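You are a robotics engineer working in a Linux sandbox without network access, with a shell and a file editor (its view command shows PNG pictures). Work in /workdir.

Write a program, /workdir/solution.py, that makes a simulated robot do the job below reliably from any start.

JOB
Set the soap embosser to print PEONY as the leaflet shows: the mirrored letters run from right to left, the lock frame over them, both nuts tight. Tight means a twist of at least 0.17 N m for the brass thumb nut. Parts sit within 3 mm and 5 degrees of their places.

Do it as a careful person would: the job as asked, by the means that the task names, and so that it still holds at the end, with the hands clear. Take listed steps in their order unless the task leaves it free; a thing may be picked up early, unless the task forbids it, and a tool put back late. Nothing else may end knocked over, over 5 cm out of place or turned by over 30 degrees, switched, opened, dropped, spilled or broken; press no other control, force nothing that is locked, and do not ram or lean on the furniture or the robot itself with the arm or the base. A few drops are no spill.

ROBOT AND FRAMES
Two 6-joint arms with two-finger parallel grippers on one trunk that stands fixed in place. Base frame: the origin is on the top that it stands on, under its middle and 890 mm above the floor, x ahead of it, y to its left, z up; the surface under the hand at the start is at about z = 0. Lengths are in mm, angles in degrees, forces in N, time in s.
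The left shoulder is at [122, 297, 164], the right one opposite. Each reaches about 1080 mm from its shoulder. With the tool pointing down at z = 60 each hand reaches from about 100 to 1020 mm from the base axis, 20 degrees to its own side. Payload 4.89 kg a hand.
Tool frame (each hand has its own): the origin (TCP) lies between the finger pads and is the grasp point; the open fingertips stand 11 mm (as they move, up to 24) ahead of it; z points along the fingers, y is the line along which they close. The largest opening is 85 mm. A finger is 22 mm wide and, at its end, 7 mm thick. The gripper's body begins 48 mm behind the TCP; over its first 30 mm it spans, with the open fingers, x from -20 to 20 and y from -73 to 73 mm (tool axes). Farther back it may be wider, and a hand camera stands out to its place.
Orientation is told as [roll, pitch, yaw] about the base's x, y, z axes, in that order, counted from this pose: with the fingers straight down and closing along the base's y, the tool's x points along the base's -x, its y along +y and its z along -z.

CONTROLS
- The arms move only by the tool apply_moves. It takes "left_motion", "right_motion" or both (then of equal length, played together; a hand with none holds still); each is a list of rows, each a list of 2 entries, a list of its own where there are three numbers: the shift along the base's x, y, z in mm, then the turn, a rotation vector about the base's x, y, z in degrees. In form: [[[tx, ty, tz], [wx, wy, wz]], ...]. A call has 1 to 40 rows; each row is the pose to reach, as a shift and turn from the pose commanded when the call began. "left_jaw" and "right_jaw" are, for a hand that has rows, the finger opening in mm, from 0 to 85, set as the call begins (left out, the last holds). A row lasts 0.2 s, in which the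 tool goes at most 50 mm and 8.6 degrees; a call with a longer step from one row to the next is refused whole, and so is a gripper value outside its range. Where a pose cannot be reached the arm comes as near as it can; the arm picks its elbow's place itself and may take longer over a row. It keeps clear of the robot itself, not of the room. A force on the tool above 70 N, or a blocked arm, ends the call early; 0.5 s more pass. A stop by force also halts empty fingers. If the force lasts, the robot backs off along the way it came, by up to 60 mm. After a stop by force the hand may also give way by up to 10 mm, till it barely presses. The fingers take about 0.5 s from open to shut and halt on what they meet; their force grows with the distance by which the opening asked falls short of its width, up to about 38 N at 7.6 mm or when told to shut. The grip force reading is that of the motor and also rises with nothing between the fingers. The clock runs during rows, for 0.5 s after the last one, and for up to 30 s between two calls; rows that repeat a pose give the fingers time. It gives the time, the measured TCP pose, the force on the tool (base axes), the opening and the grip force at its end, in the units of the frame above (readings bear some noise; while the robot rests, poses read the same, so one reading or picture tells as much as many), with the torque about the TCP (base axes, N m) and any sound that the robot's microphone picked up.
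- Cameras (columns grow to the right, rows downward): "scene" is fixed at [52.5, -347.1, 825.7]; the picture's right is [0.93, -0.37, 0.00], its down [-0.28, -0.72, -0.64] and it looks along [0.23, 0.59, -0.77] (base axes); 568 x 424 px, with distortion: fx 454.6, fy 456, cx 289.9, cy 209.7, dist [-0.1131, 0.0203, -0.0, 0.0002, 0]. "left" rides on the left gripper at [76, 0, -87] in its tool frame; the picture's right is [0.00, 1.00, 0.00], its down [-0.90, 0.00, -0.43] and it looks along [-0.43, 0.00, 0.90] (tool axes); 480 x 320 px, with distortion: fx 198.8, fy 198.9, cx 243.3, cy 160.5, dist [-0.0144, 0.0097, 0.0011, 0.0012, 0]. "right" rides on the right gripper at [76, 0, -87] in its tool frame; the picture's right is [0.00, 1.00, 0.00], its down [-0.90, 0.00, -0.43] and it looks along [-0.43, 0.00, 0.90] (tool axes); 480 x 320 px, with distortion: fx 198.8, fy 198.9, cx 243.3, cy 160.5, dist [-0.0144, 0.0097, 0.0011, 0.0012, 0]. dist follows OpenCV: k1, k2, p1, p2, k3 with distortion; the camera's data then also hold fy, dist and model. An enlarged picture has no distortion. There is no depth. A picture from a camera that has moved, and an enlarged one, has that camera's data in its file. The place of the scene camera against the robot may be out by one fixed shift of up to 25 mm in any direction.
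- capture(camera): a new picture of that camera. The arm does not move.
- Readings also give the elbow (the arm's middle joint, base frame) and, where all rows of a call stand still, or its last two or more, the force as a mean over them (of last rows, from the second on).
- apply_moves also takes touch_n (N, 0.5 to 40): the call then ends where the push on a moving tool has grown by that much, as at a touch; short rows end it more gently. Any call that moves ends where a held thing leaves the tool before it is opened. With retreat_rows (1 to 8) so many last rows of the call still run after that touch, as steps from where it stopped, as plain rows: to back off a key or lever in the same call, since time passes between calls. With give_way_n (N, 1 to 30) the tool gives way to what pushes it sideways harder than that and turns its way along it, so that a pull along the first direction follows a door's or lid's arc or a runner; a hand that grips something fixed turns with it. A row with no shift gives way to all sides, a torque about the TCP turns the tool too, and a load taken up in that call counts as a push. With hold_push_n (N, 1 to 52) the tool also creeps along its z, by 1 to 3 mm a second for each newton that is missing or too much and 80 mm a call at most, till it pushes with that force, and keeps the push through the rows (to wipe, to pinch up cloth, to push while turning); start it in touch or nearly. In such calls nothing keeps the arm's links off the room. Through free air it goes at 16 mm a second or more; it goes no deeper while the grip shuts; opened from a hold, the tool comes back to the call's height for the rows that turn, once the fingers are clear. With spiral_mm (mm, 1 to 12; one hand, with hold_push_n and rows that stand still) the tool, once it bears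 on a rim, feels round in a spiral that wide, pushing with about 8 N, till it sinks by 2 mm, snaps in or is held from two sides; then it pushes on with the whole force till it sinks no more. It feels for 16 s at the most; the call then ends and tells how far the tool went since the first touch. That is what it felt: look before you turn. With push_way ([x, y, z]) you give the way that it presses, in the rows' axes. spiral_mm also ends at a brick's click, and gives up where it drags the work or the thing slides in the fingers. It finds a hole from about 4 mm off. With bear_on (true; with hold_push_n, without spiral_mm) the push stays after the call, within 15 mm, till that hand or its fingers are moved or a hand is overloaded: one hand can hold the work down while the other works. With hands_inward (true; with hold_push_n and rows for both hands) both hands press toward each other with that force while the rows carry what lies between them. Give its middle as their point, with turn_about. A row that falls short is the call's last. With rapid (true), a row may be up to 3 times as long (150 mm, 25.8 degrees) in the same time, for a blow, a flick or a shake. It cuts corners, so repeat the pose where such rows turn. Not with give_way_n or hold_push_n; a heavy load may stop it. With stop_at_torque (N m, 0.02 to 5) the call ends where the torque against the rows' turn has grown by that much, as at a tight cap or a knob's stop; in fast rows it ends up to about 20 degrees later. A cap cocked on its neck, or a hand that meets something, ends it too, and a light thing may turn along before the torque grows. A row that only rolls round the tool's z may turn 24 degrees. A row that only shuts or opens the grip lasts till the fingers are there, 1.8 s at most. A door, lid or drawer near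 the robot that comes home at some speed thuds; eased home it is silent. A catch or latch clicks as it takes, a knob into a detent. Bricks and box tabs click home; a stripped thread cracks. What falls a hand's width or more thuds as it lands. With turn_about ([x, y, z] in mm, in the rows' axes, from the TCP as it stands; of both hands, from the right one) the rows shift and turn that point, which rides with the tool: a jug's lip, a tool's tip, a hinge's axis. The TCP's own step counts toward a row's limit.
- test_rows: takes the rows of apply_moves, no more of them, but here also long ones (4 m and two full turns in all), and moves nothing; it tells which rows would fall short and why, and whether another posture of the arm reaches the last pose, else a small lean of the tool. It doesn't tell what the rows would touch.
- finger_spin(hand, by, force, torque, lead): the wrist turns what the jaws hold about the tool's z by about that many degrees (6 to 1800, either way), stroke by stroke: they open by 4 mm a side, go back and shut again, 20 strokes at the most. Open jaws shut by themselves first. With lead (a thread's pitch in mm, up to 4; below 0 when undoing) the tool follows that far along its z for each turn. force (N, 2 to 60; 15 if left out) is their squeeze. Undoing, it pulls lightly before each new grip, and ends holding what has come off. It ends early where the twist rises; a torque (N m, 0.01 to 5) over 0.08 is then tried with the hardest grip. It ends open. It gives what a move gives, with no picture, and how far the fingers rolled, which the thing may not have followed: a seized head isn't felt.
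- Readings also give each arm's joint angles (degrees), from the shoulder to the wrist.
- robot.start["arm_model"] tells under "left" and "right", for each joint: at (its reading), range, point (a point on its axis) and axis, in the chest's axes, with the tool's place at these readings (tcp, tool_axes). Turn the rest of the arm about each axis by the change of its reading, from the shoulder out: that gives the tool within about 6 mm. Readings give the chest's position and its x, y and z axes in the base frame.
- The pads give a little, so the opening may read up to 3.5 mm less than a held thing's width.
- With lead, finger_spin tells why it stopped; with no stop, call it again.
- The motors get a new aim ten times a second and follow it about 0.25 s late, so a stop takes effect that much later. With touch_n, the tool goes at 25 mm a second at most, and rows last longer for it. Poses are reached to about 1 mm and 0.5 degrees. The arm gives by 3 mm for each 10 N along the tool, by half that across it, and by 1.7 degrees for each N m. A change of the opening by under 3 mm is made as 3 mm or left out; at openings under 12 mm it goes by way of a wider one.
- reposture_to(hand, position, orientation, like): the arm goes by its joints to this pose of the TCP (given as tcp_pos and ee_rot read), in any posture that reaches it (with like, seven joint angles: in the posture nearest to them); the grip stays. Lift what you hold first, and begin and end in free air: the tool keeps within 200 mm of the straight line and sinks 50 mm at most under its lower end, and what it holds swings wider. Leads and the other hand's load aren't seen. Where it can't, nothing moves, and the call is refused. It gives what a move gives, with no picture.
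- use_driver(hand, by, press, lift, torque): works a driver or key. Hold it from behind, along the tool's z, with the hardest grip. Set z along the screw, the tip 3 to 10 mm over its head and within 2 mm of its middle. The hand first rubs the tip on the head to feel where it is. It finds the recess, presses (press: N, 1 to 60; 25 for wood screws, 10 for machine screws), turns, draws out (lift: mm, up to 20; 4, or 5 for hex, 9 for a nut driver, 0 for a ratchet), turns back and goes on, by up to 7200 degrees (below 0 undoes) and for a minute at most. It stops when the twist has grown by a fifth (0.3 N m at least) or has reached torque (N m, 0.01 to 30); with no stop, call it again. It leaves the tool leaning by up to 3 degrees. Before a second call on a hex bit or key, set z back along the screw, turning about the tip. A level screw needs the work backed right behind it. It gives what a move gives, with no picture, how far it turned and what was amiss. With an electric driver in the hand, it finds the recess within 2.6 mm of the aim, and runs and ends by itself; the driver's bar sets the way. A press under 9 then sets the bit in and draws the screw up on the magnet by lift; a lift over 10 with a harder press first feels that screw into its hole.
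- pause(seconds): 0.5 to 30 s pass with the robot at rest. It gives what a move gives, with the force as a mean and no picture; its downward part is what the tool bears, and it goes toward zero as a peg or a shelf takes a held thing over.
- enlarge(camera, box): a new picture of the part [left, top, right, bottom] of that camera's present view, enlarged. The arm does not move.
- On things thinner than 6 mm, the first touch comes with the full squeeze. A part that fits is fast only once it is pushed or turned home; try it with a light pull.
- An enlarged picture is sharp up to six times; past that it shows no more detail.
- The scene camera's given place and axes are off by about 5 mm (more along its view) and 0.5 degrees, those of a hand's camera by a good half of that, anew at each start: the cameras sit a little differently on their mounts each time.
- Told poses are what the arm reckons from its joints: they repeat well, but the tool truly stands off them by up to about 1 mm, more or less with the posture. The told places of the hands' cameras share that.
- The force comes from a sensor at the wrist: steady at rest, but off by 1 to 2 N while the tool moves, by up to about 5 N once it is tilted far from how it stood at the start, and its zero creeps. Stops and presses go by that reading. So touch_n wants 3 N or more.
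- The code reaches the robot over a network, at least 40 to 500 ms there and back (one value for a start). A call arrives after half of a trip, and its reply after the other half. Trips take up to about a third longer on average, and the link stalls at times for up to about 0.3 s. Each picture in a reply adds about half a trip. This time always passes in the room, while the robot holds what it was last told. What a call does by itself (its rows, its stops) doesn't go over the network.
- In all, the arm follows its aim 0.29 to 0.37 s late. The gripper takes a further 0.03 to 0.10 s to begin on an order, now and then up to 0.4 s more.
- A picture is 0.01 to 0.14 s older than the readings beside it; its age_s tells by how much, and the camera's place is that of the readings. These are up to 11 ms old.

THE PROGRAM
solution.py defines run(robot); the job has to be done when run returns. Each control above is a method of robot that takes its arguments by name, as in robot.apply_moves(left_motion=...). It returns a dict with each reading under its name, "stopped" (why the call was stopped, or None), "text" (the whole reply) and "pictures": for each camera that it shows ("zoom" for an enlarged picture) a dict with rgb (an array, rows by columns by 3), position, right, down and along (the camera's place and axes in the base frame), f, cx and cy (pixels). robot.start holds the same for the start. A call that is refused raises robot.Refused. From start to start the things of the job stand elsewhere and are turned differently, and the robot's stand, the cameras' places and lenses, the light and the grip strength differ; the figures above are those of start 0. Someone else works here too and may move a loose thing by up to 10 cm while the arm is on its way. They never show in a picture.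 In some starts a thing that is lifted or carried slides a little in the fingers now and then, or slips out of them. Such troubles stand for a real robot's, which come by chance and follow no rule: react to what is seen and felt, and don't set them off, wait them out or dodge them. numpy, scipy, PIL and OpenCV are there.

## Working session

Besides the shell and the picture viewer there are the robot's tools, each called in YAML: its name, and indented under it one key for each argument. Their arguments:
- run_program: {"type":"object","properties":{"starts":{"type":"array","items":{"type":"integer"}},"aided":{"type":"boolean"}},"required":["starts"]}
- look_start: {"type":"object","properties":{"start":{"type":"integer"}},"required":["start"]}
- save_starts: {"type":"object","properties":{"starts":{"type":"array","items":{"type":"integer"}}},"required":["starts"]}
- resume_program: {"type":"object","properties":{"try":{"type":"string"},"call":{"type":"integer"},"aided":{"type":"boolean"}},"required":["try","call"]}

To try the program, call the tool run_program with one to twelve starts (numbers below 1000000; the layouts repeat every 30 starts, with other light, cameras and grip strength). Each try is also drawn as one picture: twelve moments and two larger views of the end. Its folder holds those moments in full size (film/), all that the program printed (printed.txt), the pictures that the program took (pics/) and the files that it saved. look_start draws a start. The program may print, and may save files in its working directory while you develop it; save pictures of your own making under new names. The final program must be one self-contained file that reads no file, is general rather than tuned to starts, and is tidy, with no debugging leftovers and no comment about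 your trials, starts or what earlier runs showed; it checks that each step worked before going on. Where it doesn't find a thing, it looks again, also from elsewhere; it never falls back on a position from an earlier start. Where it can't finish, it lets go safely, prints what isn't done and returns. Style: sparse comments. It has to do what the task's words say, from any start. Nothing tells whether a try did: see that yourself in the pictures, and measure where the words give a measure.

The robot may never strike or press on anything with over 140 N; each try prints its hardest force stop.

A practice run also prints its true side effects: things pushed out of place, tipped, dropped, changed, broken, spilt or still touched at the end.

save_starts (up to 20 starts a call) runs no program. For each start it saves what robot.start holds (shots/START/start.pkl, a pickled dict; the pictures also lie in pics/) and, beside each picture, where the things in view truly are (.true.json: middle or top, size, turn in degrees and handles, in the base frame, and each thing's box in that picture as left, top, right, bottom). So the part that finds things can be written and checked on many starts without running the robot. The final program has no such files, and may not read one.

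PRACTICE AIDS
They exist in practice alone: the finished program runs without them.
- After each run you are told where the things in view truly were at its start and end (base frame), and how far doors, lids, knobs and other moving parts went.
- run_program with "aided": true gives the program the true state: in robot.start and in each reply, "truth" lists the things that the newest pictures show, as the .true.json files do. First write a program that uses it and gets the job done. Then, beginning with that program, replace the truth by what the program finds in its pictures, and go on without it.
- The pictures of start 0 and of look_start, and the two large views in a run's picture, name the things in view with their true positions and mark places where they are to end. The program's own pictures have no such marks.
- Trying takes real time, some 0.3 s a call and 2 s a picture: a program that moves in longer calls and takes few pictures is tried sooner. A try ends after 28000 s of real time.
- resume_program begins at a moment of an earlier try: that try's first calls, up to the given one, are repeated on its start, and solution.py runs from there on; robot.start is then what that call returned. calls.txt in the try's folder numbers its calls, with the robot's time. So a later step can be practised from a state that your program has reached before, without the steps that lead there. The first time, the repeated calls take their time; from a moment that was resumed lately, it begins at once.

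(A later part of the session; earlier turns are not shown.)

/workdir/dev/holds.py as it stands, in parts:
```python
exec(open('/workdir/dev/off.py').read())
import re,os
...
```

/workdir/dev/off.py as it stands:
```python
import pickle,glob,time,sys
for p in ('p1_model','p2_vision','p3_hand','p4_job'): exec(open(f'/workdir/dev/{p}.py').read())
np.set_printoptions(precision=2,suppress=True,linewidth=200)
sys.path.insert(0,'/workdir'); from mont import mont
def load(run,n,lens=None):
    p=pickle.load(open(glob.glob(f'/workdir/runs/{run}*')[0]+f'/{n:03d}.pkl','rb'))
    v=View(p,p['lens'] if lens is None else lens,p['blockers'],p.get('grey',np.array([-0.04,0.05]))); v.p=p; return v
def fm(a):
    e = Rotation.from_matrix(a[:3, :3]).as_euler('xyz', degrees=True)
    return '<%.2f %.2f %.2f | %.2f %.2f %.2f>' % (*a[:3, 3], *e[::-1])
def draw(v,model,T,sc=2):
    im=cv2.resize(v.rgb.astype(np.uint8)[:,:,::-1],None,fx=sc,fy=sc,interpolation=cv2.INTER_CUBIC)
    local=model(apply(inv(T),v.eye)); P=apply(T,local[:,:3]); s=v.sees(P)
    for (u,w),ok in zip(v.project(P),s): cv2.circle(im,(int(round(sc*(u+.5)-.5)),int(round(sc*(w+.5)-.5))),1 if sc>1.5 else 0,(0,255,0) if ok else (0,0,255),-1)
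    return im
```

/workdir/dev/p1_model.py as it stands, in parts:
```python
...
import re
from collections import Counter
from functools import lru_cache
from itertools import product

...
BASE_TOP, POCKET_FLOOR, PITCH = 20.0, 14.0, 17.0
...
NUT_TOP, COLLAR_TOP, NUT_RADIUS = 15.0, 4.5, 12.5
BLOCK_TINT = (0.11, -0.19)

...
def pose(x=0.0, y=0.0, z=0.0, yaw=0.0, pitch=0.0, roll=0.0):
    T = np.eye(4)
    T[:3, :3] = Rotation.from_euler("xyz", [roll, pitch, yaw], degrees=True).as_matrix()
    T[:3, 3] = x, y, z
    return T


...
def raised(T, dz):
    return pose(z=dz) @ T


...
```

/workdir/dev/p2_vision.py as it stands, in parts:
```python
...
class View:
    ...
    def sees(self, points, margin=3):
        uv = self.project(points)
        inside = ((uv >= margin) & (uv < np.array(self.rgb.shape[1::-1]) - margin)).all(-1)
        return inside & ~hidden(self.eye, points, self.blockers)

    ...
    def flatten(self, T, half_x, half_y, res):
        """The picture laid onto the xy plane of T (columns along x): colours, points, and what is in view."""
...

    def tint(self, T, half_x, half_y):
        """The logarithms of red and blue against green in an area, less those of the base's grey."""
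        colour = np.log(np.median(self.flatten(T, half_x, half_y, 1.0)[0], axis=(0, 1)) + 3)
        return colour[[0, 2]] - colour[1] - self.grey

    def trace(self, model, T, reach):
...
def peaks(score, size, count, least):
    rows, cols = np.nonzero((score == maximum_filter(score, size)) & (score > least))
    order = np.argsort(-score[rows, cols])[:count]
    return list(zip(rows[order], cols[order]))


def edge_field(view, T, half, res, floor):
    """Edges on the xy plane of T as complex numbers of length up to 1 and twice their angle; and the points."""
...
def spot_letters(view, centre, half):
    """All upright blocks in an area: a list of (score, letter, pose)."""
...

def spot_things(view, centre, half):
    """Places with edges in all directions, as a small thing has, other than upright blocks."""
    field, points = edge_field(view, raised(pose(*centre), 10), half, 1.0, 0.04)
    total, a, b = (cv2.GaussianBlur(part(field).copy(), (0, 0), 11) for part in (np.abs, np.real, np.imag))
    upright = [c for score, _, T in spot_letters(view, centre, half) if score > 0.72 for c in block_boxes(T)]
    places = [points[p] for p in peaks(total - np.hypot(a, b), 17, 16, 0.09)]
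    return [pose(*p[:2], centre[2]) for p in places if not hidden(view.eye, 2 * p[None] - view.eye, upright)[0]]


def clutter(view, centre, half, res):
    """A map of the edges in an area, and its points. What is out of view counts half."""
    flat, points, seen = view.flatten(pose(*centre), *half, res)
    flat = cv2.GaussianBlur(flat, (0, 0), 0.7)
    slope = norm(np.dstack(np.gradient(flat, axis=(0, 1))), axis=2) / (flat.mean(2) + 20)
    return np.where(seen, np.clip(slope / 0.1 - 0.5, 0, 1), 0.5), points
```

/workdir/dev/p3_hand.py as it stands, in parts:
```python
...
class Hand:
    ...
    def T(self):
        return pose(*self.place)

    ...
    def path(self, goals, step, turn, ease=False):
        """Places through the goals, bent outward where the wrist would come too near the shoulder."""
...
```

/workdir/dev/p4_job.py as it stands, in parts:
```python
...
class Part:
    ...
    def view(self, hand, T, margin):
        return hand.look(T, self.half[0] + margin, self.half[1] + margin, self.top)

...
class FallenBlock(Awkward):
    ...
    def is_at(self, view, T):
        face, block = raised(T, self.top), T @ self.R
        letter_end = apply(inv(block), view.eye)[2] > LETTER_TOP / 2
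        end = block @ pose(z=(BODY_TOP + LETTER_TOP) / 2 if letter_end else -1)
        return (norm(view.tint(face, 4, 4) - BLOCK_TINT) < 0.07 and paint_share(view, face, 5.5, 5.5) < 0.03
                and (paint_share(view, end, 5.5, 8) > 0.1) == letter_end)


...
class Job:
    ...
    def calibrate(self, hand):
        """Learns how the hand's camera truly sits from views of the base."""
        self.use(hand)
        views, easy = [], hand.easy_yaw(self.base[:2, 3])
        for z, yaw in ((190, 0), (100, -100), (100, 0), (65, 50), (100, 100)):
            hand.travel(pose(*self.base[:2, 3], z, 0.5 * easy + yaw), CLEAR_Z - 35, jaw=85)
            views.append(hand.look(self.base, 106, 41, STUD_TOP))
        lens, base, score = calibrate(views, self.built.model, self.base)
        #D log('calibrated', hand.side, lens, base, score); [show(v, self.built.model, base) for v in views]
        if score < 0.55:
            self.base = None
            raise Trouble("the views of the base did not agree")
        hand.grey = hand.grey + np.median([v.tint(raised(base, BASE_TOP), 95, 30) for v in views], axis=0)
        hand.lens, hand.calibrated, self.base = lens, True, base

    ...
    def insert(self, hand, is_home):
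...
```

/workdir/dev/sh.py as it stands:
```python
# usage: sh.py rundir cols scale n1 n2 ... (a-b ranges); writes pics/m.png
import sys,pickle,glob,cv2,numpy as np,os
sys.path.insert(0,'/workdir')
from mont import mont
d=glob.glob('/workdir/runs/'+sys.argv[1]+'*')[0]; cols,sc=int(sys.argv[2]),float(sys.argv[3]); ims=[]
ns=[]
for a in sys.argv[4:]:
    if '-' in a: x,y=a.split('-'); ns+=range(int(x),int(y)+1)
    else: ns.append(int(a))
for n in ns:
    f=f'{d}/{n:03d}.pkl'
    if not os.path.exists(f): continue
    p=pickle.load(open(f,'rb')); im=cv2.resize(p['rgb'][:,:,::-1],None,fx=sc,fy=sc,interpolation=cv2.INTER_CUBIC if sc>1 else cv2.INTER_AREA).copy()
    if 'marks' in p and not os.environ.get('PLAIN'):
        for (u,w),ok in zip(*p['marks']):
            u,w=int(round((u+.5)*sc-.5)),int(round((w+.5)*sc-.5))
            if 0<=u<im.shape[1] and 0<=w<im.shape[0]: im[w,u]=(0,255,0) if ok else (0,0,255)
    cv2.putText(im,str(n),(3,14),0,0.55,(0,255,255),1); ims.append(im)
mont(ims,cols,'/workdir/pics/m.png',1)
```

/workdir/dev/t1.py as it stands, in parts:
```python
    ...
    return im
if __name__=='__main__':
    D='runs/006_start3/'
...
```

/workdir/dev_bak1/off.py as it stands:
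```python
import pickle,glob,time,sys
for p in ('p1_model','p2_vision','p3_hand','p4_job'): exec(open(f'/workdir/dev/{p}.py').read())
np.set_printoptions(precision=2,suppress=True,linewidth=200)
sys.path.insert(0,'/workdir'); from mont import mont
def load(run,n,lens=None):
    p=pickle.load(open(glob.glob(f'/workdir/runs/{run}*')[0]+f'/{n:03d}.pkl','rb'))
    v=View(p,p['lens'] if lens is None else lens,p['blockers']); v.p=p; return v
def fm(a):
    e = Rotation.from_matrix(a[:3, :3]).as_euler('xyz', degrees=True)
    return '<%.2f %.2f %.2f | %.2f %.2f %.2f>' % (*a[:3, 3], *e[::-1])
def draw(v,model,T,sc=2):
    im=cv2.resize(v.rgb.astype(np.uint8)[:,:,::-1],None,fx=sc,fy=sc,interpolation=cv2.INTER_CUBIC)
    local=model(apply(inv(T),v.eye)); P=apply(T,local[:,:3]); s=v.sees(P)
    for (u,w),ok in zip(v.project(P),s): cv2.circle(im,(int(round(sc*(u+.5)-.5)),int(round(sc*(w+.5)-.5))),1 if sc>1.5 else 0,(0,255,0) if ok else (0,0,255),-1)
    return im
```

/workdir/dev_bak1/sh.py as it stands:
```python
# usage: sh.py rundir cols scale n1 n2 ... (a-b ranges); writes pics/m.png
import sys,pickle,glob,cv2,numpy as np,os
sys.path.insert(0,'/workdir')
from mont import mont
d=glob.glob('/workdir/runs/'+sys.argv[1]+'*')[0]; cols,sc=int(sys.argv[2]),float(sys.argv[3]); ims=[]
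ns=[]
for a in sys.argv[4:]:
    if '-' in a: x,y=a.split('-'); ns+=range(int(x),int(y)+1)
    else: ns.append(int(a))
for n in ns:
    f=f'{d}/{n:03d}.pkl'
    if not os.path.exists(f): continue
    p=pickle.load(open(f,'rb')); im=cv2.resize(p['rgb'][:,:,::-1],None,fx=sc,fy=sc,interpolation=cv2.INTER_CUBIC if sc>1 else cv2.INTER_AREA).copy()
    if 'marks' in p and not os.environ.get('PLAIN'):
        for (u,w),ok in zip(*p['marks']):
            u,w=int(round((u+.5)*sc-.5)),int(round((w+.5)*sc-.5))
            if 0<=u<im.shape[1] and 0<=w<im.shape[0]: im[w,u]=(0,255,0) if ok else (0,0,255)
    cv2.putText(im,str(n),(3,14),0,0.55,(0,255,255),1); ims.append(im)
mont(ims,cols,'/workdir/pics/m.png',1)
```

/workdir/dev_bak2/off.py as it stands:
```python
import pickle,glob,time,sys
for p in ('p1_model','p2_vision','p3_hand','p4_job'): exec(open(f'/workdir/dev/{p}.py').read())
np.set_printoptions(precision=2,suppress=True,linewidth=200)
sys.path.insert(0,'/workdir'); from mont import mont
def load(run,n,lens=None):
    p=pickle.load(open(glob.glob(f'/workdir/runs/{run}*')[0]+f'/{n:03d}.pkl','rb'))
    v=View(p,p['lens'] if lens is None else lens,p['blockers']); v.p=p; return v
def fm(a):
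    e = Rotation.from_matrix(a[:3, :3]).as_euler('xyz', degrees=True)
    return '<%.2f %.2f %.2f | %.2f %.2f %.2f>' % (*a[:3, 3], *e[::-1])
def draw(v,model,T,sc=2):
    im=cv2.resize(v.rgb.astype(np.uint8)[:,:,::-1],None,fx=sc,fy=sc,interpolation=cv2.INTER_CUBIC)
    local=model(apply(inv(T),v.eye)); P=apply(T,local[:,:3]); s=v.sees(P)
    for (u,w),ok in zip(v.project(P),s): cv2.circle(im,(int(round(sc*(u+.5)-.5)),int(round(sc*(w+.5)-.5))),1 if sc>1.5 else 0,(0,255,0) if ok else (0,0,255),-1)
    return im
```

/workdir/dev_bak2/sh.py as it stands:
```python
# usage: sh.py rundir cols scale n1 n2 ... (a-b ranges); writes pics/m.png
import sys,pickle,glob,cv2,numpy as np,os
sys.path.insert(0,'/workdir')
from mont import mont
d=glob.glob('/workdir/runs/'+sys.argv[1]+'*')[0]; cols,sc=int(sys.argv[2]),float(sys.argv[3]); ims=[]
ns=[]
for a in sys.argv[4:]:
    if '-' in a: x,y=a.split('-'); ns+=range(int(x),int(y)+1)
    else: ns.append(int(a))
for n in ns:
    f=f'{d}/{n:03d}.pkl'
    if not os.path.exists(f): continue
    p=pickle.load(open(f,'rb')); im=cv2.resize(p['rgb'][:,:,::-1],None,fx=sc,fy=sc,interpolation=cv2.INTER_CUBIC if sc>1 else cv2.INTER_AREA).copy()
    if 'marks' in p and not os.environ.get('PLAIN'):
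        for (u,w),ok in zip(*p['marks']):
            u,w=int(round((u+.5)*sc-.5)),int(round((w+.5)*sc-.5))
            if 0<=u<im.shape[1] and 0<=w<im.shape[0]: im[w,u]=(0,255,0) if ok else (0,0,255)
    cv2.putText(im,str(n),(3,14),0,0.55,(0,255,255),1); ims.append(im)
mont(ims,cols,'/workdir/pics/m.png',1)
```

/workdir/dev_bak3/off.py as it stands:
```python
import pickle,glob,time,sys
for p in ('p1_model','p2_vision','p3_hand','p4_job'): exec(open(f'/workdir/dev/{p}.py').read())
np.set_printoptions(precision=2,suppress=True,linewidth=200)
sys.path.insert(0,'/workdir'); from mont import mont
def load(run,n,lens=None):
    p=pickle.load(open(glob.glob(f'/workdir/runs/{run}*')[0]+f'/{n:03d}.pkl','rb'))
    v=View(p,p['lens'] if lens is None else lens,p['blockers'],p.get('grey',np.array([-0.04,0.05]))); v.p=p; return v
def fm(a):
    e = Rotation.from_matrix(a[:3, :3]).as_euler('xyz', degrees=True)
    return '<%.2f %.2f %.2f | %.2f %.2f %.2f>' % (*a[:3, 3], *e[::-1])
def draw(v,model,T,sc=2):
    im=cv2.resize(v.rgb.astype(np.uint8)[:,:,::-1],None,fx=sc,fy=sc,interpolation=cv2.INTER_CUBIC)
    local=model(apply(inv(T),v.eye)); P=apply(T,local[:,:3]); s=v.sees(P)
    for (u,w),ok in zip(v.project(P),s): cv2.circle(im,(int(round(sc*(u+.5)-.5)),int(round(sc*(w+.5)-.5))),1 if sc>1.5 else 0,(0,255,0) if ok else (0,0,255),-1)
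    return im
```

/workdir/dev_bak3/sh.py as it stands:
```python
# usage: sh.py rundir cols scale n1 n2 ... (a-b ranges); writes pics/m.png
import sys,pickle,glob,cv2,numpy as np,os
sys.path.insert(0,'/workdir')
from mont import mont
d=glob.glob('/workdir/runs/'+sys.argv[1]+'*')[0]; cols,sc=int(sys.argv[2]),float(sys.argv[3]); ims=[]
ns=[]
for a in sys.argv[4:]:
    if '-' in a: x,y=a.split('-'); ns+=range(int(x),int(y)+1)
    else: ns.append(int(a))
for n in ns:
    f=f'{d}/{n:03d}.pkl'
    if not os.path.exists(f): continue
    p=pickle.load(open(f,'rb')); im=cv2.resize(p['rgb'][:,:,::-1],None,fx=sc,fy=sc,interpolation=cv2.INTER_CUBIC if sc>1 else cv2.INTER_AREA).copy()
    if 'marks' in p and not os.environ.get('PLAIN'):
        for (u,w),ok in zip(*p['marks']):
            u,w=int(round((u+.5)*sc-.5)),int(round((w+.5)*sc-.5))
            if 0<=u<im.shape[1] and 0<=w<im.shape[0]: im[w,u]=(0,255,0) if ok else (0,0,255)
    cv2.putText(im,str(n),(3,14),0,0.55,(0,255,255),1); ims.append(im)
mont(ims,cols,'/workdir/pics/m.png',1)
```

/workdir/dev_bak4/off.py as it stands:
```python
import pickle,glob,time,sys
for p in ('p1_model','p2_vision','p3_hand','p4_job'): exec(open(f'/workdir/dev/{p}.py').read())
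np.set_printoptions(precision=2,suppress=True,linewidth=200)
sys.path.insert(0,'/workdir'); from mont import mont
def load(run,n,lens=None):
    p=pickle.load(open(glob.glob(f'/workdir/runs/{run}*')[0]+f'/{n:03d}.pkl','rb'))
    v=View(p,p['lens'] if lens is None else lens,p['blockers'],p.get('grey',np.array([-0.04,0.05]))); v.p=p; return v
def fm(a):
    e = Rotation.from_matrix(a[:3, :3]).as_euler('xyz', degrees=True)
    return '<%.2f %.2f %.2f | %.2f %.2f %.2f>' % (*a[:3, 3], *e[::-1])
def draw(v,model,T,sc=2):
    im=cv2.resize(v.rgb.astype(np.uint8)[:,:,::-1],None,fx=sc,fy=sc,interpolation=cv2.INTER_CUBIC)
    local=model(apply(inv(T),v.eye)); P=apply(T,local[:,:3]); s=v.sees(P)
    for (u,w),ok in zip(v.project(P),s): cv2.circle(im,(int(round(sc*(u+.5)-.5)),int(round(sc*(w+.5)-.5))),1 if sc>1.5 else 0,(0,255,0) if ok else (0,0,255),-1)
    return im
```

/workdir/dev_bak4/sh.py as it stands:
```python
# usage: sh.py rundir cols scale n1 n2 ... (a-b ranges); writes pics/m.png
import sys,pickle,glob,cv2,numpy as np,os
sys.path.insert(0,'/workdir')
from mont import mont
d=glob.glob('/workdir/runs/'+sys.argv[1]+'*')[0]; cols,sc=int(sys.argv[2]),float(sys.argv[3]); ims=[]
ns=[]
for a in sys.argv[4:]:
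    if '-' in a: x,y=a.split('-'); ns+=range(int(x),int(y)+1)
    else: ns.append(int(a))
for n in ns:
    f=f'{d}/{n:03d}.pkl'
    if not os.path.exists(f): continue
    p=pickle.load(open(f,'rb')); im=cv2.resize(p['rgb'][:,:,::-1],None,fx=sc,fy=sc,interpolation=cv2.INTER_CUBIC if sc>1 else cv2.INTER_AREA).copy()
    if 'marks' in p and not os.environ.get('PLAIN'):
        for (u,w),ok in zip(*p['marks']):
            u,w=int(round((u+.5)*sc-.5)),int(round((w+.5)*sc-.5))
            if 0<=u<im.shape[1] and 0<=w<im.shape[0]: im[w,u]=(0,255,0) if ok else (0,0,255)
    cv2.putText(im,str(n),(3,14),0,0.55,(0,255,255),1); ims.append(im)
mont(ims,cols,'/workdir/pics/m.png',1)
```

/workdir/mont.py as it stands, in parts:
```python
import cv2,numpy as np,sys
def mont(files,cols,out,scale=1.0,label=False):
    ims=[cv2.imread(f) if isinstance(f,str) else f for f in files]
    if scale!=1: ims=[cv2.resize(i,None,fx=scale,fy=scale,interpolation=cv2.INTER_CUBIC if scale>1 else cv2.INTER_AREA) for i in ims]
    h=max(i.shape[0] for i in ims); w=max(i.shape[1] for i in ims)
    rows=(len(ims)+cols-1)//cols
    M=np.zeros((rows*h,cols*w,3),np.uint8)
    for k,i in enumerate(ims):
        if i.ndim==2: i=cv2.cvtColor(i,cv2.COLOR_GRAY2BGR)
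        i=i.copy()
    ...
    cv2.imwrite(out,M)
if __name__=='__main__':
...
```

View /workdir/pics/m1.png

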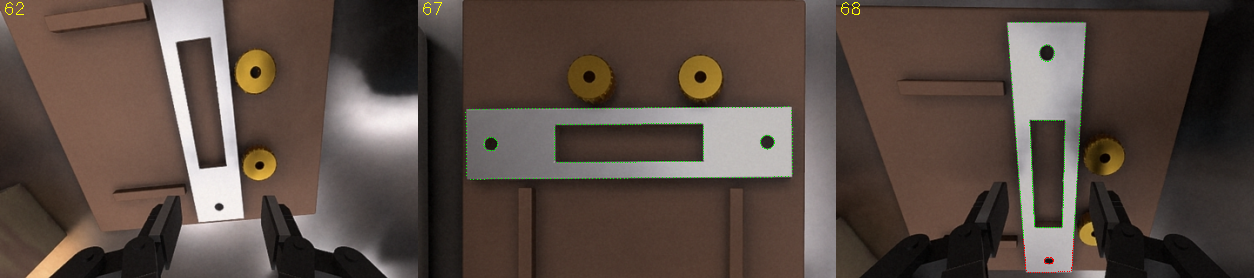

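View /workdir/pics/m.png

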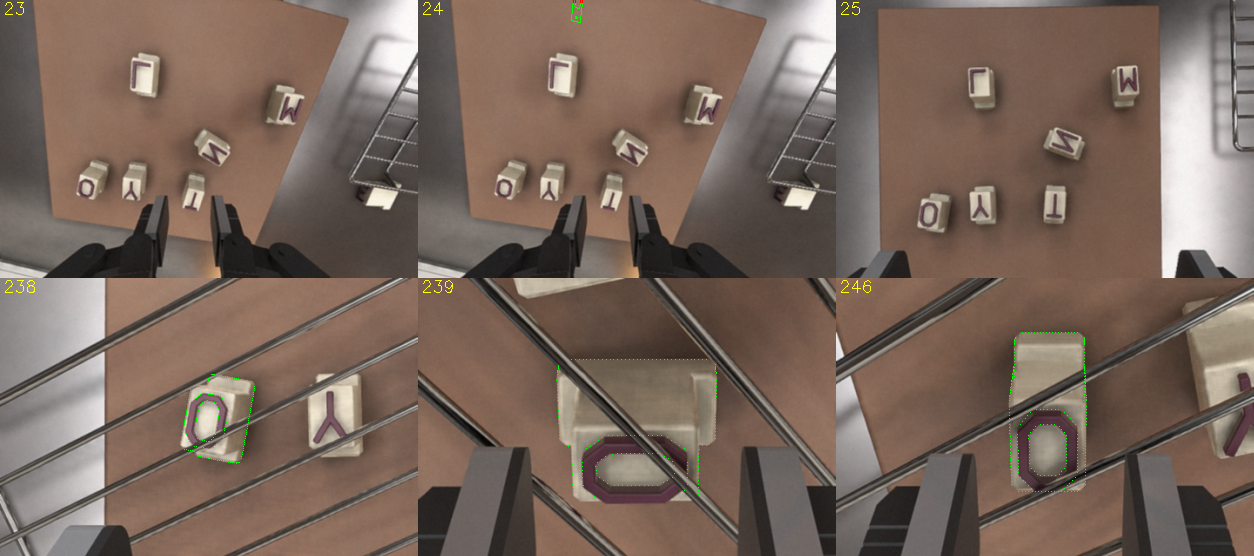

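```bash
cd /workdir; python dev/sh.py 036_start29 3 0.87 27 28 29; grep -l "slipped" runs/*/log.txt | tr '\n' ' '; echo; for f in $(grep -l "slipped" runs/*/log.txt); do if ! grep -q "dropped on purpose" $f; then echo "== $f"; grep -B2 -A0 "slipped" $f | sed -E 's/(\.[0-9])[0-9]([ >])/\1\2/g' | cut -c1-130; fi; done | head -60
```

```text
runs/017_start3/log.txt runs/023_start3/log.txt runs/025_start2/log.txt runs/027_start2/log.txt runs/031_start15/log.txt runs/034_start37/log.txt runs/034_start56/log.txt runs/036_start11/log.txt runs/036_start19/log.txt 
== runs/017_start3/log.txt
[90 180s p33] held 18.8 <2.9 0.8 -34.3 | 0.1 -0.1 -0.2> 0.8 free <3.1 0.8 -34.9 | 0.1 0.9 -0.1>
[91 181s p33] STOPPED apply_moves stopped in row 2 (left hand): the held thing left the tool; the commanded pose is now the measur
[91 181s p33] TROUBLE it slipped out of the fingers
== runs/023_start3/log.txt
[32 345s p9] held 24.0 <0.1 -0.0 -29.5 | -90.0 -0.4 0.3>
[34 346s p9] STOPPED apply_moves stopped in row 1 (right hand): the held thing left the tool; the commanded pose is now the measur
[34 346s p9] TROUBLE it slipped out of the fingers
--
[45 359s p13] held 24.0 <0.4 0.0 -29.4 | -90.0 0.2 -0.2>
[47 362s p13] STOPPED apply_moves stopped in row 5 (right hand): the held thing left the tool; the commanded pose is now the measu
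[47 362s p13] TROUBLE it slipped out of the fingers
== runs/025_start2/log.txt
[187 372s p64] held 24.1 <1.0 0.0 -28.3 | -135.0 0.0 0.0>
[188 373s p64] STOPPED apply_moves stopped in row 2 (right hand): the held thing left the tool; the commanded pose is now the meas
[188 373s p64] TROUBLE it slipped out of the fingers
== runs/027_start2/log.txt
[90 169s p30] held 18.8 <3.2 0.0 -34.4 | 0.0 0.0 0.0>
[92 174s p30] STOPPED apply_moves stopped in row 14 (left hand): the held thing left the tool; the commanded pose is now the measu
[92 174s p30] TROUBLE it slipped out of the fingers
--
[104 190s p36] at grasp <-0.1 0.1 -0.4 | 0.2 0.1 0.0>
[105 192s p36] held 18.8 <3.1 0.0 -33.8 | 0.0 0.0 0.0>
[106 194s p36] TROUBLE it slipped out of the fingers
--
[142 272s p50] held 18.8 <-3.0 -0.0 -34.1 | -180.0 0.0 0.0>
[144 275s p50] STOPPED apply_moves stopped in row 5 (right hand): the held thing left the tool; the commanded pose is now the meas
[144 275s p50] TROUBLE it slipped out of the fingers
== runs/034_start37/log.txt
[164 378s p56] held 40.0 <-0.4 0.0 -24.5 | 0.0 0.0 0.0>
[165 380s p56] STOPPED apply_moves stopped in row 2 (left hand): the held thing left the tool; the commanded pose is now the measu
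[165 380s p56] TROUBLE it slipped out of the fingers
== runs/034_start56/log.txt
[152 374s p50] held 18.9 <-3.2 -0.0 -34.6 | -180.0 0.0 0.0>
[154 378s p50] STOPPED apply_moves stopped in row 7 (right hand): the held thing left the tool; the commanded pose is now the meas
[154 378s p50] TROUBLE it slipped out of the fingers
```

View /workdir/pics/m.png

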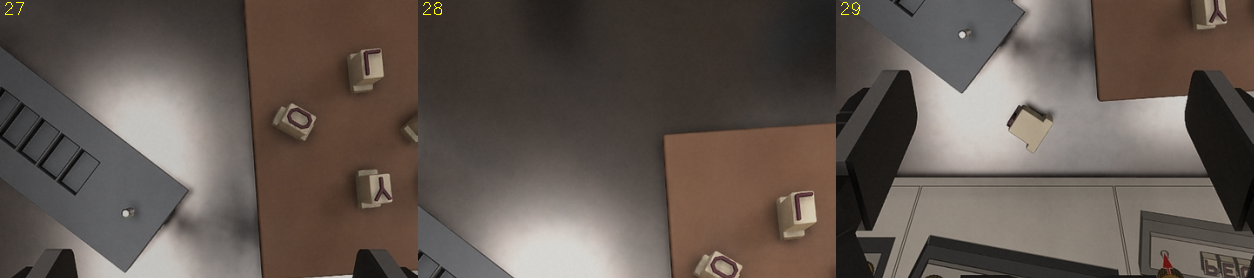

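```bash
cd /workdir; cat > dev/t10.py <<'E'
exec(open('/workdir/dev/off.py').read())
v=load('036_start29',29); c=v.p['asked'][0][:3,3]; print(c, v.eye)
print([ (t['name'],t['centre']) for t in v.p['truth'] if 'letter p' in t['name']])
print([fm(T) for T in spot_things(v,c,(85,130))])
print([(round(s,2),l,fm(T)) for s,l,T in spot_letters(v,c,(85,130))])
print(v.sees(np.array([[x,56,18.] for x in range(380,470,10)])))
field,points=edge_field(v,raised(pose(*c),10),(85,130),1.0,0.04)
total,a,b=(cv2.GaussianBlur(part(field).copy(),(0,0),11) for part in (np.abs,np.real,np.imag))
s=total-np.hypot(a,b)
flat,_,seen=v.flatten(raised(pose(*c),10),85,130,1.0)
im=np.hstack([flat[:,:,::-1]*(0.5+0.5*seen[...,None]),np.dstack([abs(field)*255]*3),np.dstack([s*1000]*3)]).clip(0,255).astype(np.uint8)
cv2.imwrite('/workdir/pics/m.png',cv2.resize(im,None,fx=2,fy=2))
E
python dev/t10.py
```

```text
[430.   68.8   8. ] [339.25  67.9  279.85]Traceback (most recent call last):
  File "/workdir/dev/t10.py", line 3, in <module>
    print([ (t['name'],t['centre']) for t in v.p['truth'] if 'letter p' in t['name']])
                                             ~~~^^^^^^^^^
TypeError: 'NoneType' object is not iterable
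```

View /workdir/pics/m.png

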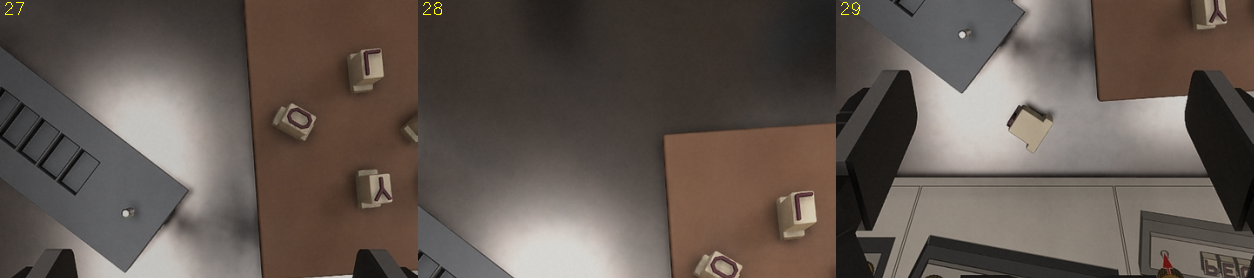

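```bash
cd /workdir; sed -i '/truth/d' dev/t10.py; python dev/t10.py
```

```text
[430.   68.8   8. ] [339.25  67.9  279.85]
['<363.00 49.80 8.00 | 0.00 0.00 0.00>', '<345.00 174.80 8.00 | 0.00 0.00 0.00>', '<396.00 112.80 8.00 | 0.00 0.00 0.00>', '<367.00 90.80 8.00 | 0.00 0.00 0.00>', '<345.00 16.80 8.00 | 0.00 0.00 0.00>', '<388.00 10.80 8.00 | 0.00 0.00 0.00>']
[(0.73, 'L', '<408.82 53.40 8.00 | -120.00 0.00 0.00>'), (0.68, 'Y', '<339.47 178.56 8.00 | -78.00 0.00 0.00>')]
[ True  True  True  True  True  True  True False False]
```

View /workdir/pics/m.png

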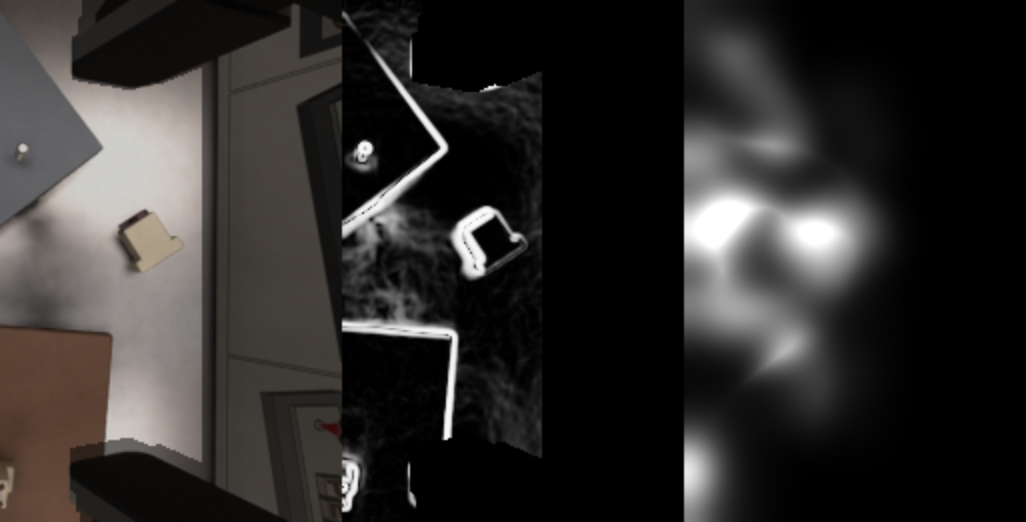

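```bash
cd /workdir; du -sh runs; cat > dev/t11.py <<'E'
exec(open('/workdir/dev/off.py').read())
import re,os
cases=[]
for d in sorted(glob.glob('/workdir/runs/03[0-6]*')):
    if not os.path.exists(d+'/log.txt'): continue
    L=open(d+'/log.txt').read().split('\n'); last=0; found=[]
    for l in L:
        m=re.match(r'\[\d+ \d+s p(\d+)\] (.*)',l)
        if not m: continue
        n,t=int(m[1]),m[2]
        if t.startswith(('TROUBLE dropped','TROUBLE it slipped','set down','held')): last=n
        m=re.match(r'identify letter \w ([123]) <(\S+) (\S+) (\S+) \| (\S+) .*> (\S+)$',t)
        if m and float(m[6])>0.7: found.append((last,n,int(m[1]),float(m[2]),float(m[3]),float(m[4]),float(m[6])))
    run=os.path.basename(d)
    for f in found: print(run,f)
E
python dev/t11.py | awk '{k=$1" "$2" "int($5/8)" "int($6/8); if(!(k in s)){s[k]=1; print}}' | head -70
```

```text
6.5G	runs
031_start11 (16, 21, 1, 338.74, 347.49, 7.99, 0.8)
031_start11 (24, 28, 1, 338.04, 346.46, 7.98, 0.92)
031_start11 (31, 35, 1, 337.38, 346.24, 7.98, 0.8)
031_start11 (38, 42, 1, 336.48, 346.28, 7.99, 0.94)
031_start11 (45, 49, 1, 335.81, 345.65, 8.0, 0.97)
031_start11 (52, 56, 1, 334.83, 345.73, 7.99, 0.94)
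031_start12 (45, 150, 1, 350.29, 156.86, -0.01, 0.85)
031_start13 (16, 51, 1, 291.83, 59.73, 7.99, 0.78)
031_start14 (31, 43, 1, 322.51, 44.12, -0.0, 0.84)
031_start14 (50, 502, 2, 296.48, -132.62, -0.01, 0.72)
031_start14 (50, 554, 2, 348.58, 232.18, 20.0, 0.75)
031_start15 (39, 51, 2, 267.75, 171.16, -0.04, 0.8)
031_start15 (80, 105, 2, 331.78, -37.2, -0.0, 0.86)
031_start15 (80, 112, 1, 339.48, -27.88, 0.0, 0.76)
031_start15 (80, 145, 1, 344.73, 176.2, 8.01, 0.79)
031_start15 (80, 153, 1, 345.17, 175.24, -0.01, 0.92)
031_start15 (80, 706, 3, 340.54, -6.38, 20.0, 0.82)
031_start15 (80, 713, 1, 344.88, -11.71, -0.02, 0.77)
031_start16 (30, 43, 2, 354.22, 99.53, -0.04, 0.91)
031_start16 (57, 419, 2, 296.98, 9.36, 8.0, 0.72)
031_start16 (57, 785, 3, 317.8, -13.12, 0.0, 0.93)
031_start16 (57, 1066, 2, 294.25, 7.17, 0.0, 0.81)
031_start16 (57, 1155, 2, 303.65, -15.68, 0.01, 0.83)
034_start56 (50, 79, 1, 274.42, 322.94, 7.94, 0.89)
035_start22 (23, 27, 3, 206.67, 507.69, -0.05, 0.73)
035_start22 (23, 37, 3, 224.34, 506.11, 0.0, 0.71)
035_start27 (23, 27, 3, 209.51, 505.86, 7.95, 0.72)
036_start15 (32, 38, 2, 277.39, 90.25, -0.03, 0.91)
036_start15 (55, 72, 1, 346.53, -19.22, 8.0, 0.76)
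036_start15 (55, 79, 1, 344.66, -13.13, -0.01, 0.76)
036_start15 (55, 79, 2, 341.16, -29.11, 8.0, 0.88)
036_start15 (55, 80, 2, 342.32, -6.65, 20.0, 0.83)
036_start15 (55, 80, 3, 341.61, -8.19, 0.0, 0.77)
036_start15 (55, 120, 2, 434.33, 139.71, -0.01, 0.86)
036_start15 (55, 139, 3, 331.18, -38.32, -0.0, 0.75)
036_start19 (219, 225, 1, 216.79, 228.76, 7.97, 0.83)
036_start29 (16, 23, 1, 394.24, 72.7, -0.05, 0.95)
036_start5 (22, 32, 1, 363.65, 310.78, 8.01, 0.71)
036_start5 (22, 32, 3, 357.52, 307.67, 7.98, 0.93)
036_start5 (22, 76, 1, 316.61, 304.45, 8.01, 0.88)
036_start5 (78, 109, 1, 343.7, 457.36, 0.02, 0.85)
036_start8 (30, 35, 2, 298.16, 36.87, 0.01, 0.86)
036_start8 (30, 61, 2, 263.31, 188.51, 20.0, 0.79)
036_start8 (30, 70, 1, 256.51, 175.8, 7.99, 0.88)
036_start8 (30, 81, 1, 254.71, 175.17, 0.01, 0.89)
```

```bash
cd /workdir; cat > dev/t12.py <<'E'
exec(open('/workdir/dev/off.py').read())
import os
CASES=[('031_start11',16,21,338,347),('031_start13',16,51,292,60),('031_start14',31,43,322,44),('031_start15',39,51,268,171),('031_start15',80,153,345,175),('031_start16',30,43,354,100),
('034_start56',50,79,274,323),('036_start15',32,38,277,90),('036_start15',55,120,434,140),('036_start19',219,225,217,229),('036_start29',16,23,394,73),('036_start29',25,40,422,56),('036_start5',22,76,317,305),('036_start5',78,109,344,457),('036_start8',30,70,255,175),('036_start19',23,60,335,400)]
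def wide_views(run,a,b,x,y):
    out=[]
    for n in range(a+1,b):
        try: v=load(run,n)
        except FileNotFoundError: continue
        ask=v.p.get('asked')
        if ask and len(ask)==3 and abs(ask[1]-96.84)<0.1:
            c=ask[0][:3,3]
            if abs(x-c[0])<80 and abs(y-c[1])<125: out.append((n,v,c))
    return out
def cream(view,centre,half):
    flat,points,seen=view.flatten(raised(pose(*centre),10),*half,1.0)
    colour=np.log(cv2.GaussianBlur(flat,(0,0),1)+3)
    tint=colour[...,[0,2]]-colour[...,1:2]-view.grey
    return np.exp(-(norm(tint-BLOCK_TINT,axis=2)/0.06)**2)*seen,flat,points
if __name__=='__main__':
  ims=[]
  for run,a,b,x,y in CASES:
    w=wide_views(run,a,b,x,y)
    print(run,[n for n,_,_ in w])
    if not w: continue
    n,v,c=w[0]
    cr,flat,points=cream(v,c,(85,130))
    im=np.hstack([flat[:,:,::-1],np.dstack([cr*255]*3)]).clip(0,255).astype(np.uint8).copy()
    cv2.circle(im,(int(x-c[0]+85),int(y-c[1]+130)),22,(0,255,0),1); cv2.putText(im,f'{run[2:]} {n}',(3,14),0,0.45,(0,255,255),1); ims.append(im)
  mont(ims,4,'/workdir/pics/m.png',1)
E
python dev/t12.py
```

```text
031_start11 [18]
031_start13 [48]
031_start14 [33]
031_start15 [41]
031_start15 [82, 139, 150]
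031_start16 [32, 34]
034_start56 [52, 76]
036_start15 [34]
036_start15 [59, 109, 119]
036_start19 [222]
036_start29 [20]
036_start29 [29]
036_start5 [24, 36, 73]
036_start5 [79, 104]
036_start8 [32, 55, 65]
036_start19 [48]
```

View /workdir/pics/m.png

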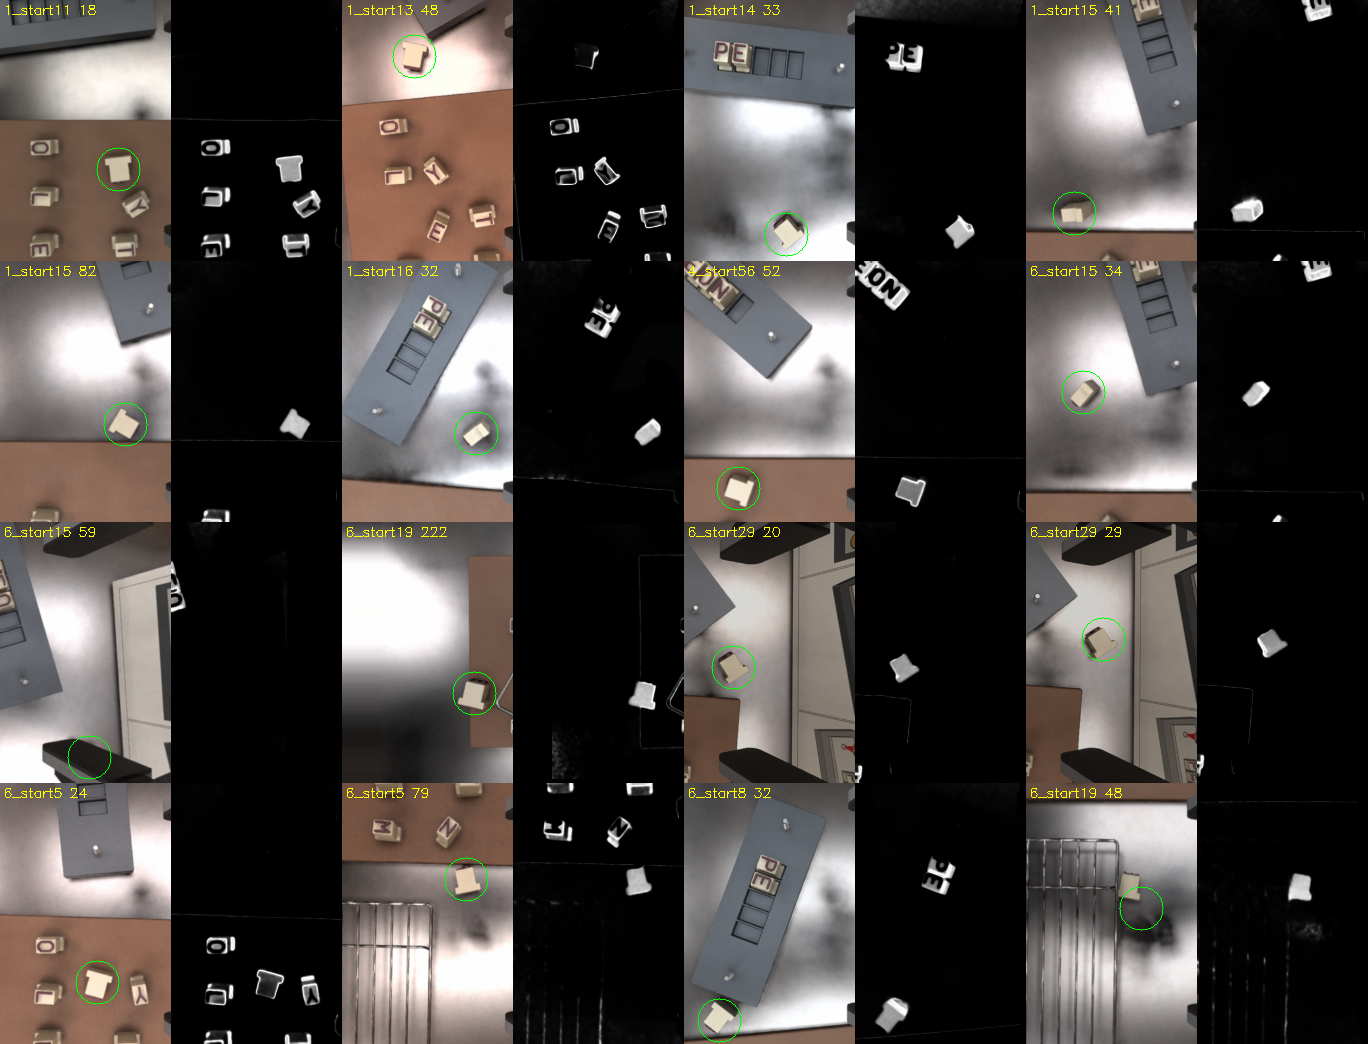

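```bash
cd /workdir; cat > dev/t13.py <<'E'
exec(open('/workdir/dev/t12.py').read().split("if __name__")[0])
for run,a,b,x,y in CASES:
    for n,v,c in wide_views(run,a,b,x,y)[:1]:
        col=np.median(v.flatten(pose(x,y,18),4,4,1.0)[0],axis=(0,1))
        print(run,n,col,v.tint(pose(x,y,18),4,4).round(3),'grey',v.grey.round(2))
E
python dev/t13.py
```

```text
031_start11 18 [202.93 192.29 166.42] [ 0.09 -0.16] grey [-0.03  0.02]
031_start13 48 [254.49 225.47 191.39] [ 0.01 -0.15] grey [ 0.11 -0.01]
031_start14 33 [233.18 225.27 202.66] [ 0.09 -0.16] grey [-0.06  0.06]
031_start15 41 [219.93 204.41 181.14] [ 0.09 -0.17] grey [-0.02  0.05]
031_start15 82 [226.16 210.33 185.8 ] [ 0.09 -0.17] grey [-0.02  0.05]
031_start16 32 [243.42 235.96 216.81] [ 0.09 -0.17] grey [-0.06  0.08]
034_start56 52 [246.74 235.54 213.49] [ 0.07 -0.15] grey [-0.03  0.06]
036_start15 34 [211.55 196.48 174.54] [ 0.09 -0.17] grey [-0.02  0.05]
036_start15 59 [31.08 27.98 25.89] [ 0.11 -0.12] grey [-0.02  0.05]
036_start19 222 [201.8  191.23 170.69] [ 0.09 -0.17] grey [-0.03  0.06]
036_start29 20 [178.48 163.36 140.24] [ 0.08 -0.16] grey [0.01 0.01]
036_start29 29 [174.64 160.73 138.43] [ 0.07 -0.16] grey [0.01 0.01]
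036_start5 24 [254.4  236.75 211.52] [ 0.04 -0.14] grey [0.03 0.03]
036_start5 79 [231.2  205.93 179.19] [ 0.09 -0.17] grey [0.03 0.03]
036_start8 32 [226.17 220.72 199.06] [ 0.08 -0.16] grey [-0.05  0.06]
036_start19 48 [75.96 73.41 72.95] [ 0.07 -0.06] grey [-0.03  0.06]
```

```bash
cd /workdir; python - <<'E'
import re
def sub(f,a,b,n=1):
    s=open(f).read(); assert s.count(a)==n,(f,a,s.count(a)); open(f,'w').write(s.replace(a,b))
p1,p2,p3,p4=[f'/workdir/dev/{p}.py' for p in ('p1_model','p2_vision','p3_hand','p4_job')]
sub(p1,'BLOCK_TINT = (0.11, -0.19)','BLOCK_TINT, TINT_SPREAD = (0.09, -0.18), (0.1, 0.06)')
sub(p1,'from collections import Counter\n','from collections import Counter\nfrom copy import copy\n')
sub(p2,'''    def tint(self, T, half_x, half_y):
        """The logarithms of red and blue against green in an area, less those of the base's grey."""
        colour = np.log(np.median(self.flatten(T, half_x, half_y, 1.0)[0], axis=(0, 1)) + 3)
        return colour[[0, 2]] - colour[1] - self.grey
''','''    def colour(self, T, half_x, half_y):
        return np.median(self.flatten(T, half_x, half_y, 1.0)[0], axis=(0, 1))

    def tint(self, rgb):
        """The logarithms of red and blue against green, less those of the base's grey."""
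        return np.log((rgb[..., [0, 2]] + 3) / (rgb[..., 1:2] + 3)) - self.grey

    def cream(self, rgb):
        return np.exp(-norm((self.tint(rgb) - BLOCK_TINT) / TINT_SPREAD, axis=-1) ** 2)
''')
s=open(p2).read()
a=s.index('def spot_things'); b=s.index('def clutter')
s=s[:a]+'''def spot_colour(view, centre, half, measure):
    """The places in an area where a thing of about a part's size has that colour."""
    flat, points, seen = view.flatten(raised(pose(*centre), 10), *half, 1.0)
    share = cv2.GaussianBlur(measure(cv2.GaussianBlur(flat, (0, 0), 1)) * seen, (0, 0), 7)
    return [pose(*points[p][:2], centre[2]) for p in peaks(share, 17, 16, 0.15)]


'''+s[b:]
open(p2,'w').write(s)
sub(p4,'''        return (norm(view.tint(face, 4, 4) - BLOCK_TINT) < 0.07 and paint_share''','''        return (view.cream(view.colour(face, 4, 4)) > 0.3 and paint_share''')
sub(p4,'''        hand.grey = hand.grey + np.median([v.tint(raised(base, BASE_TOP), 95, 30) for v in views], axis=0)''',
'''        hand.grey = hand.grey + np.median([v.tint(v.colour(raised(base, BASE_TOP), 95, 30)) for v in views], axis=0)''')
E
cat > dev/t14.py <<'E'
exec(open('/workdir/dev/t12.py').read().split("def cream")[0])
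for run,a,b,x,y in CASES:
    for n,v,c in wide_views(run,a,b,x,y)[:2]:
        P=spot_colour(v,c,(85,130),v.cream)
        d=[norm(T[:2,3]-[x,y]) for T in P]
        print(run,n,len(P),np.round(sorted(d)[:6]), round(float(v.cream(v.colour(pose(x,y,18),4,4))),2))
E
python dev/t14.py
```

```text
031_start11 18 6 [  2.  38.  71.  76.  77. 105.] 0.88
031_start13 48 8 [  3.  71. 114. 120. 169. 173.] 0.39
031_start14 33 4 [  4. 178. 183. 256.] 0.93
031_start15 41 3 [  3.  57. 216.] 0.96
031_start15 82 2 [  1. 128.] 0.98
031_start15 139 2 [  1. 129.] 0.97
031_start16 32 2 [  1. 116.] 0.94
031_start16 34 1 [9.] 0.97
034_start56 52 3 [  2. 191. 231.] 0.79
034_start56 76 4 [  1.  49. 117. 145.] 0.9
036_start15 34 3 [  2. 130. 139.] 0.94
036_start15 59 1 [188.] 0.34
036_start15 109 2 [  2. 206.] 0.99
036_start19 222 1 [3.] 0.97
036_start29 20 2 [  1. 125.] 0.92
036_start29 29 2 [  6. 147.] 0.88
036_start5 24 7 [ 2. 41. 50. 59. 64. 71.] 0.54
036_start5 36 8 [ 1. 41. 50. 58. 67. 76.] 0.88
036_start5 79 5 [  3.  49.  89.  96. 118.] 0.95
036_start5 104 8 [  0.  53.  88.  94. 123. 149.] 0.91
036_start8 32 2 [  9. 154.] 0.89
036_start8 55 6 [ 11.  98. 129. 148. 170. 195.] 0.17
036_start19 48 1 [24.] 0.02
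```

```bash
cd /workdir; cat > dev/t15.py <<'E'
exec(open('/workdir/dev/off.py').read())
for run,n,P in [('036_start29',29,(470,60,10)),('036_start15',59,(480,60,10)),('036_start8',63,(255,175,13)),('036_start8',72,(254,175,13)),('036_start5',78,(317,305,21)),('036_start5',111,(344,457,13)),('036_start15',115,(434,139,22)),('036_start15',73,(300,-420,5))]:
    v=load(run,n); c=v.colour(pose(*P),4,4); print(run,n,c,v.tint(c),v.cream(c).round(2))
E
python dev/t15.py
```

```text
036_start29 29 [126.42 118.22 109.44] [ 0.06 -0.09] 0.09
036_start15 59 [180.   172.03 164.73] [ 0.06 -0.09] 0.11
036_start8 63 [254.67 249.1  227.5 ] [ 0.08 -0.15] 0.74
036_start8 72 [189.03 178.38 155.94] [ 0.09 -0.17] 0.96
036_start5 78 [191.62 178.   146.27] [ 0.09 -0.18] 1.0
036_start5 111 [222.4  196.34 168.78] [ 0.1  -0.18] 1.0
036_start15 115 [141.04 129.65 112.13] [ 0.1  -0.19] 0.96
036_start15 73 [152.62 149.97 143.12] [ 0.06 -0.09] 0.12
```

```bash
cd /workdir; python - <<'E'
import pickle,glob,re,cv2,sys,os
sys.path.insert(0,'/workdir')
from mont import mont
ims=[]
for d in sorted(glob.glob('runs/03[0-6]*')):
    if not os.path.exists(d+'/log.txt'): continue
    for l in open(d+'/log.txt'):
        m=re.match(r'\[\d+ \d+s p(\d+)\] DROP letter (\w) (\d+)',l)
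        if m and not d.startswith('runs/036'):
            n=int(m[1])+1
            p=pickle.load(open(f'{d}/{n:03d}.pkl','rb')); im=cv2.resize(p['rgb'][:,:,::-1],(330,220),interpolation=cv2.INTER_AREA).copy()
            cv2.putText(im,f'{d[5:]} {m[2]} {n}',(3,14),0,0.45,(0,255,255),1); ims.append(im)
print(len(ims)); mont(ims[:20],4,'/workdir/pics/m.png',1)
E
```

```text
8
```

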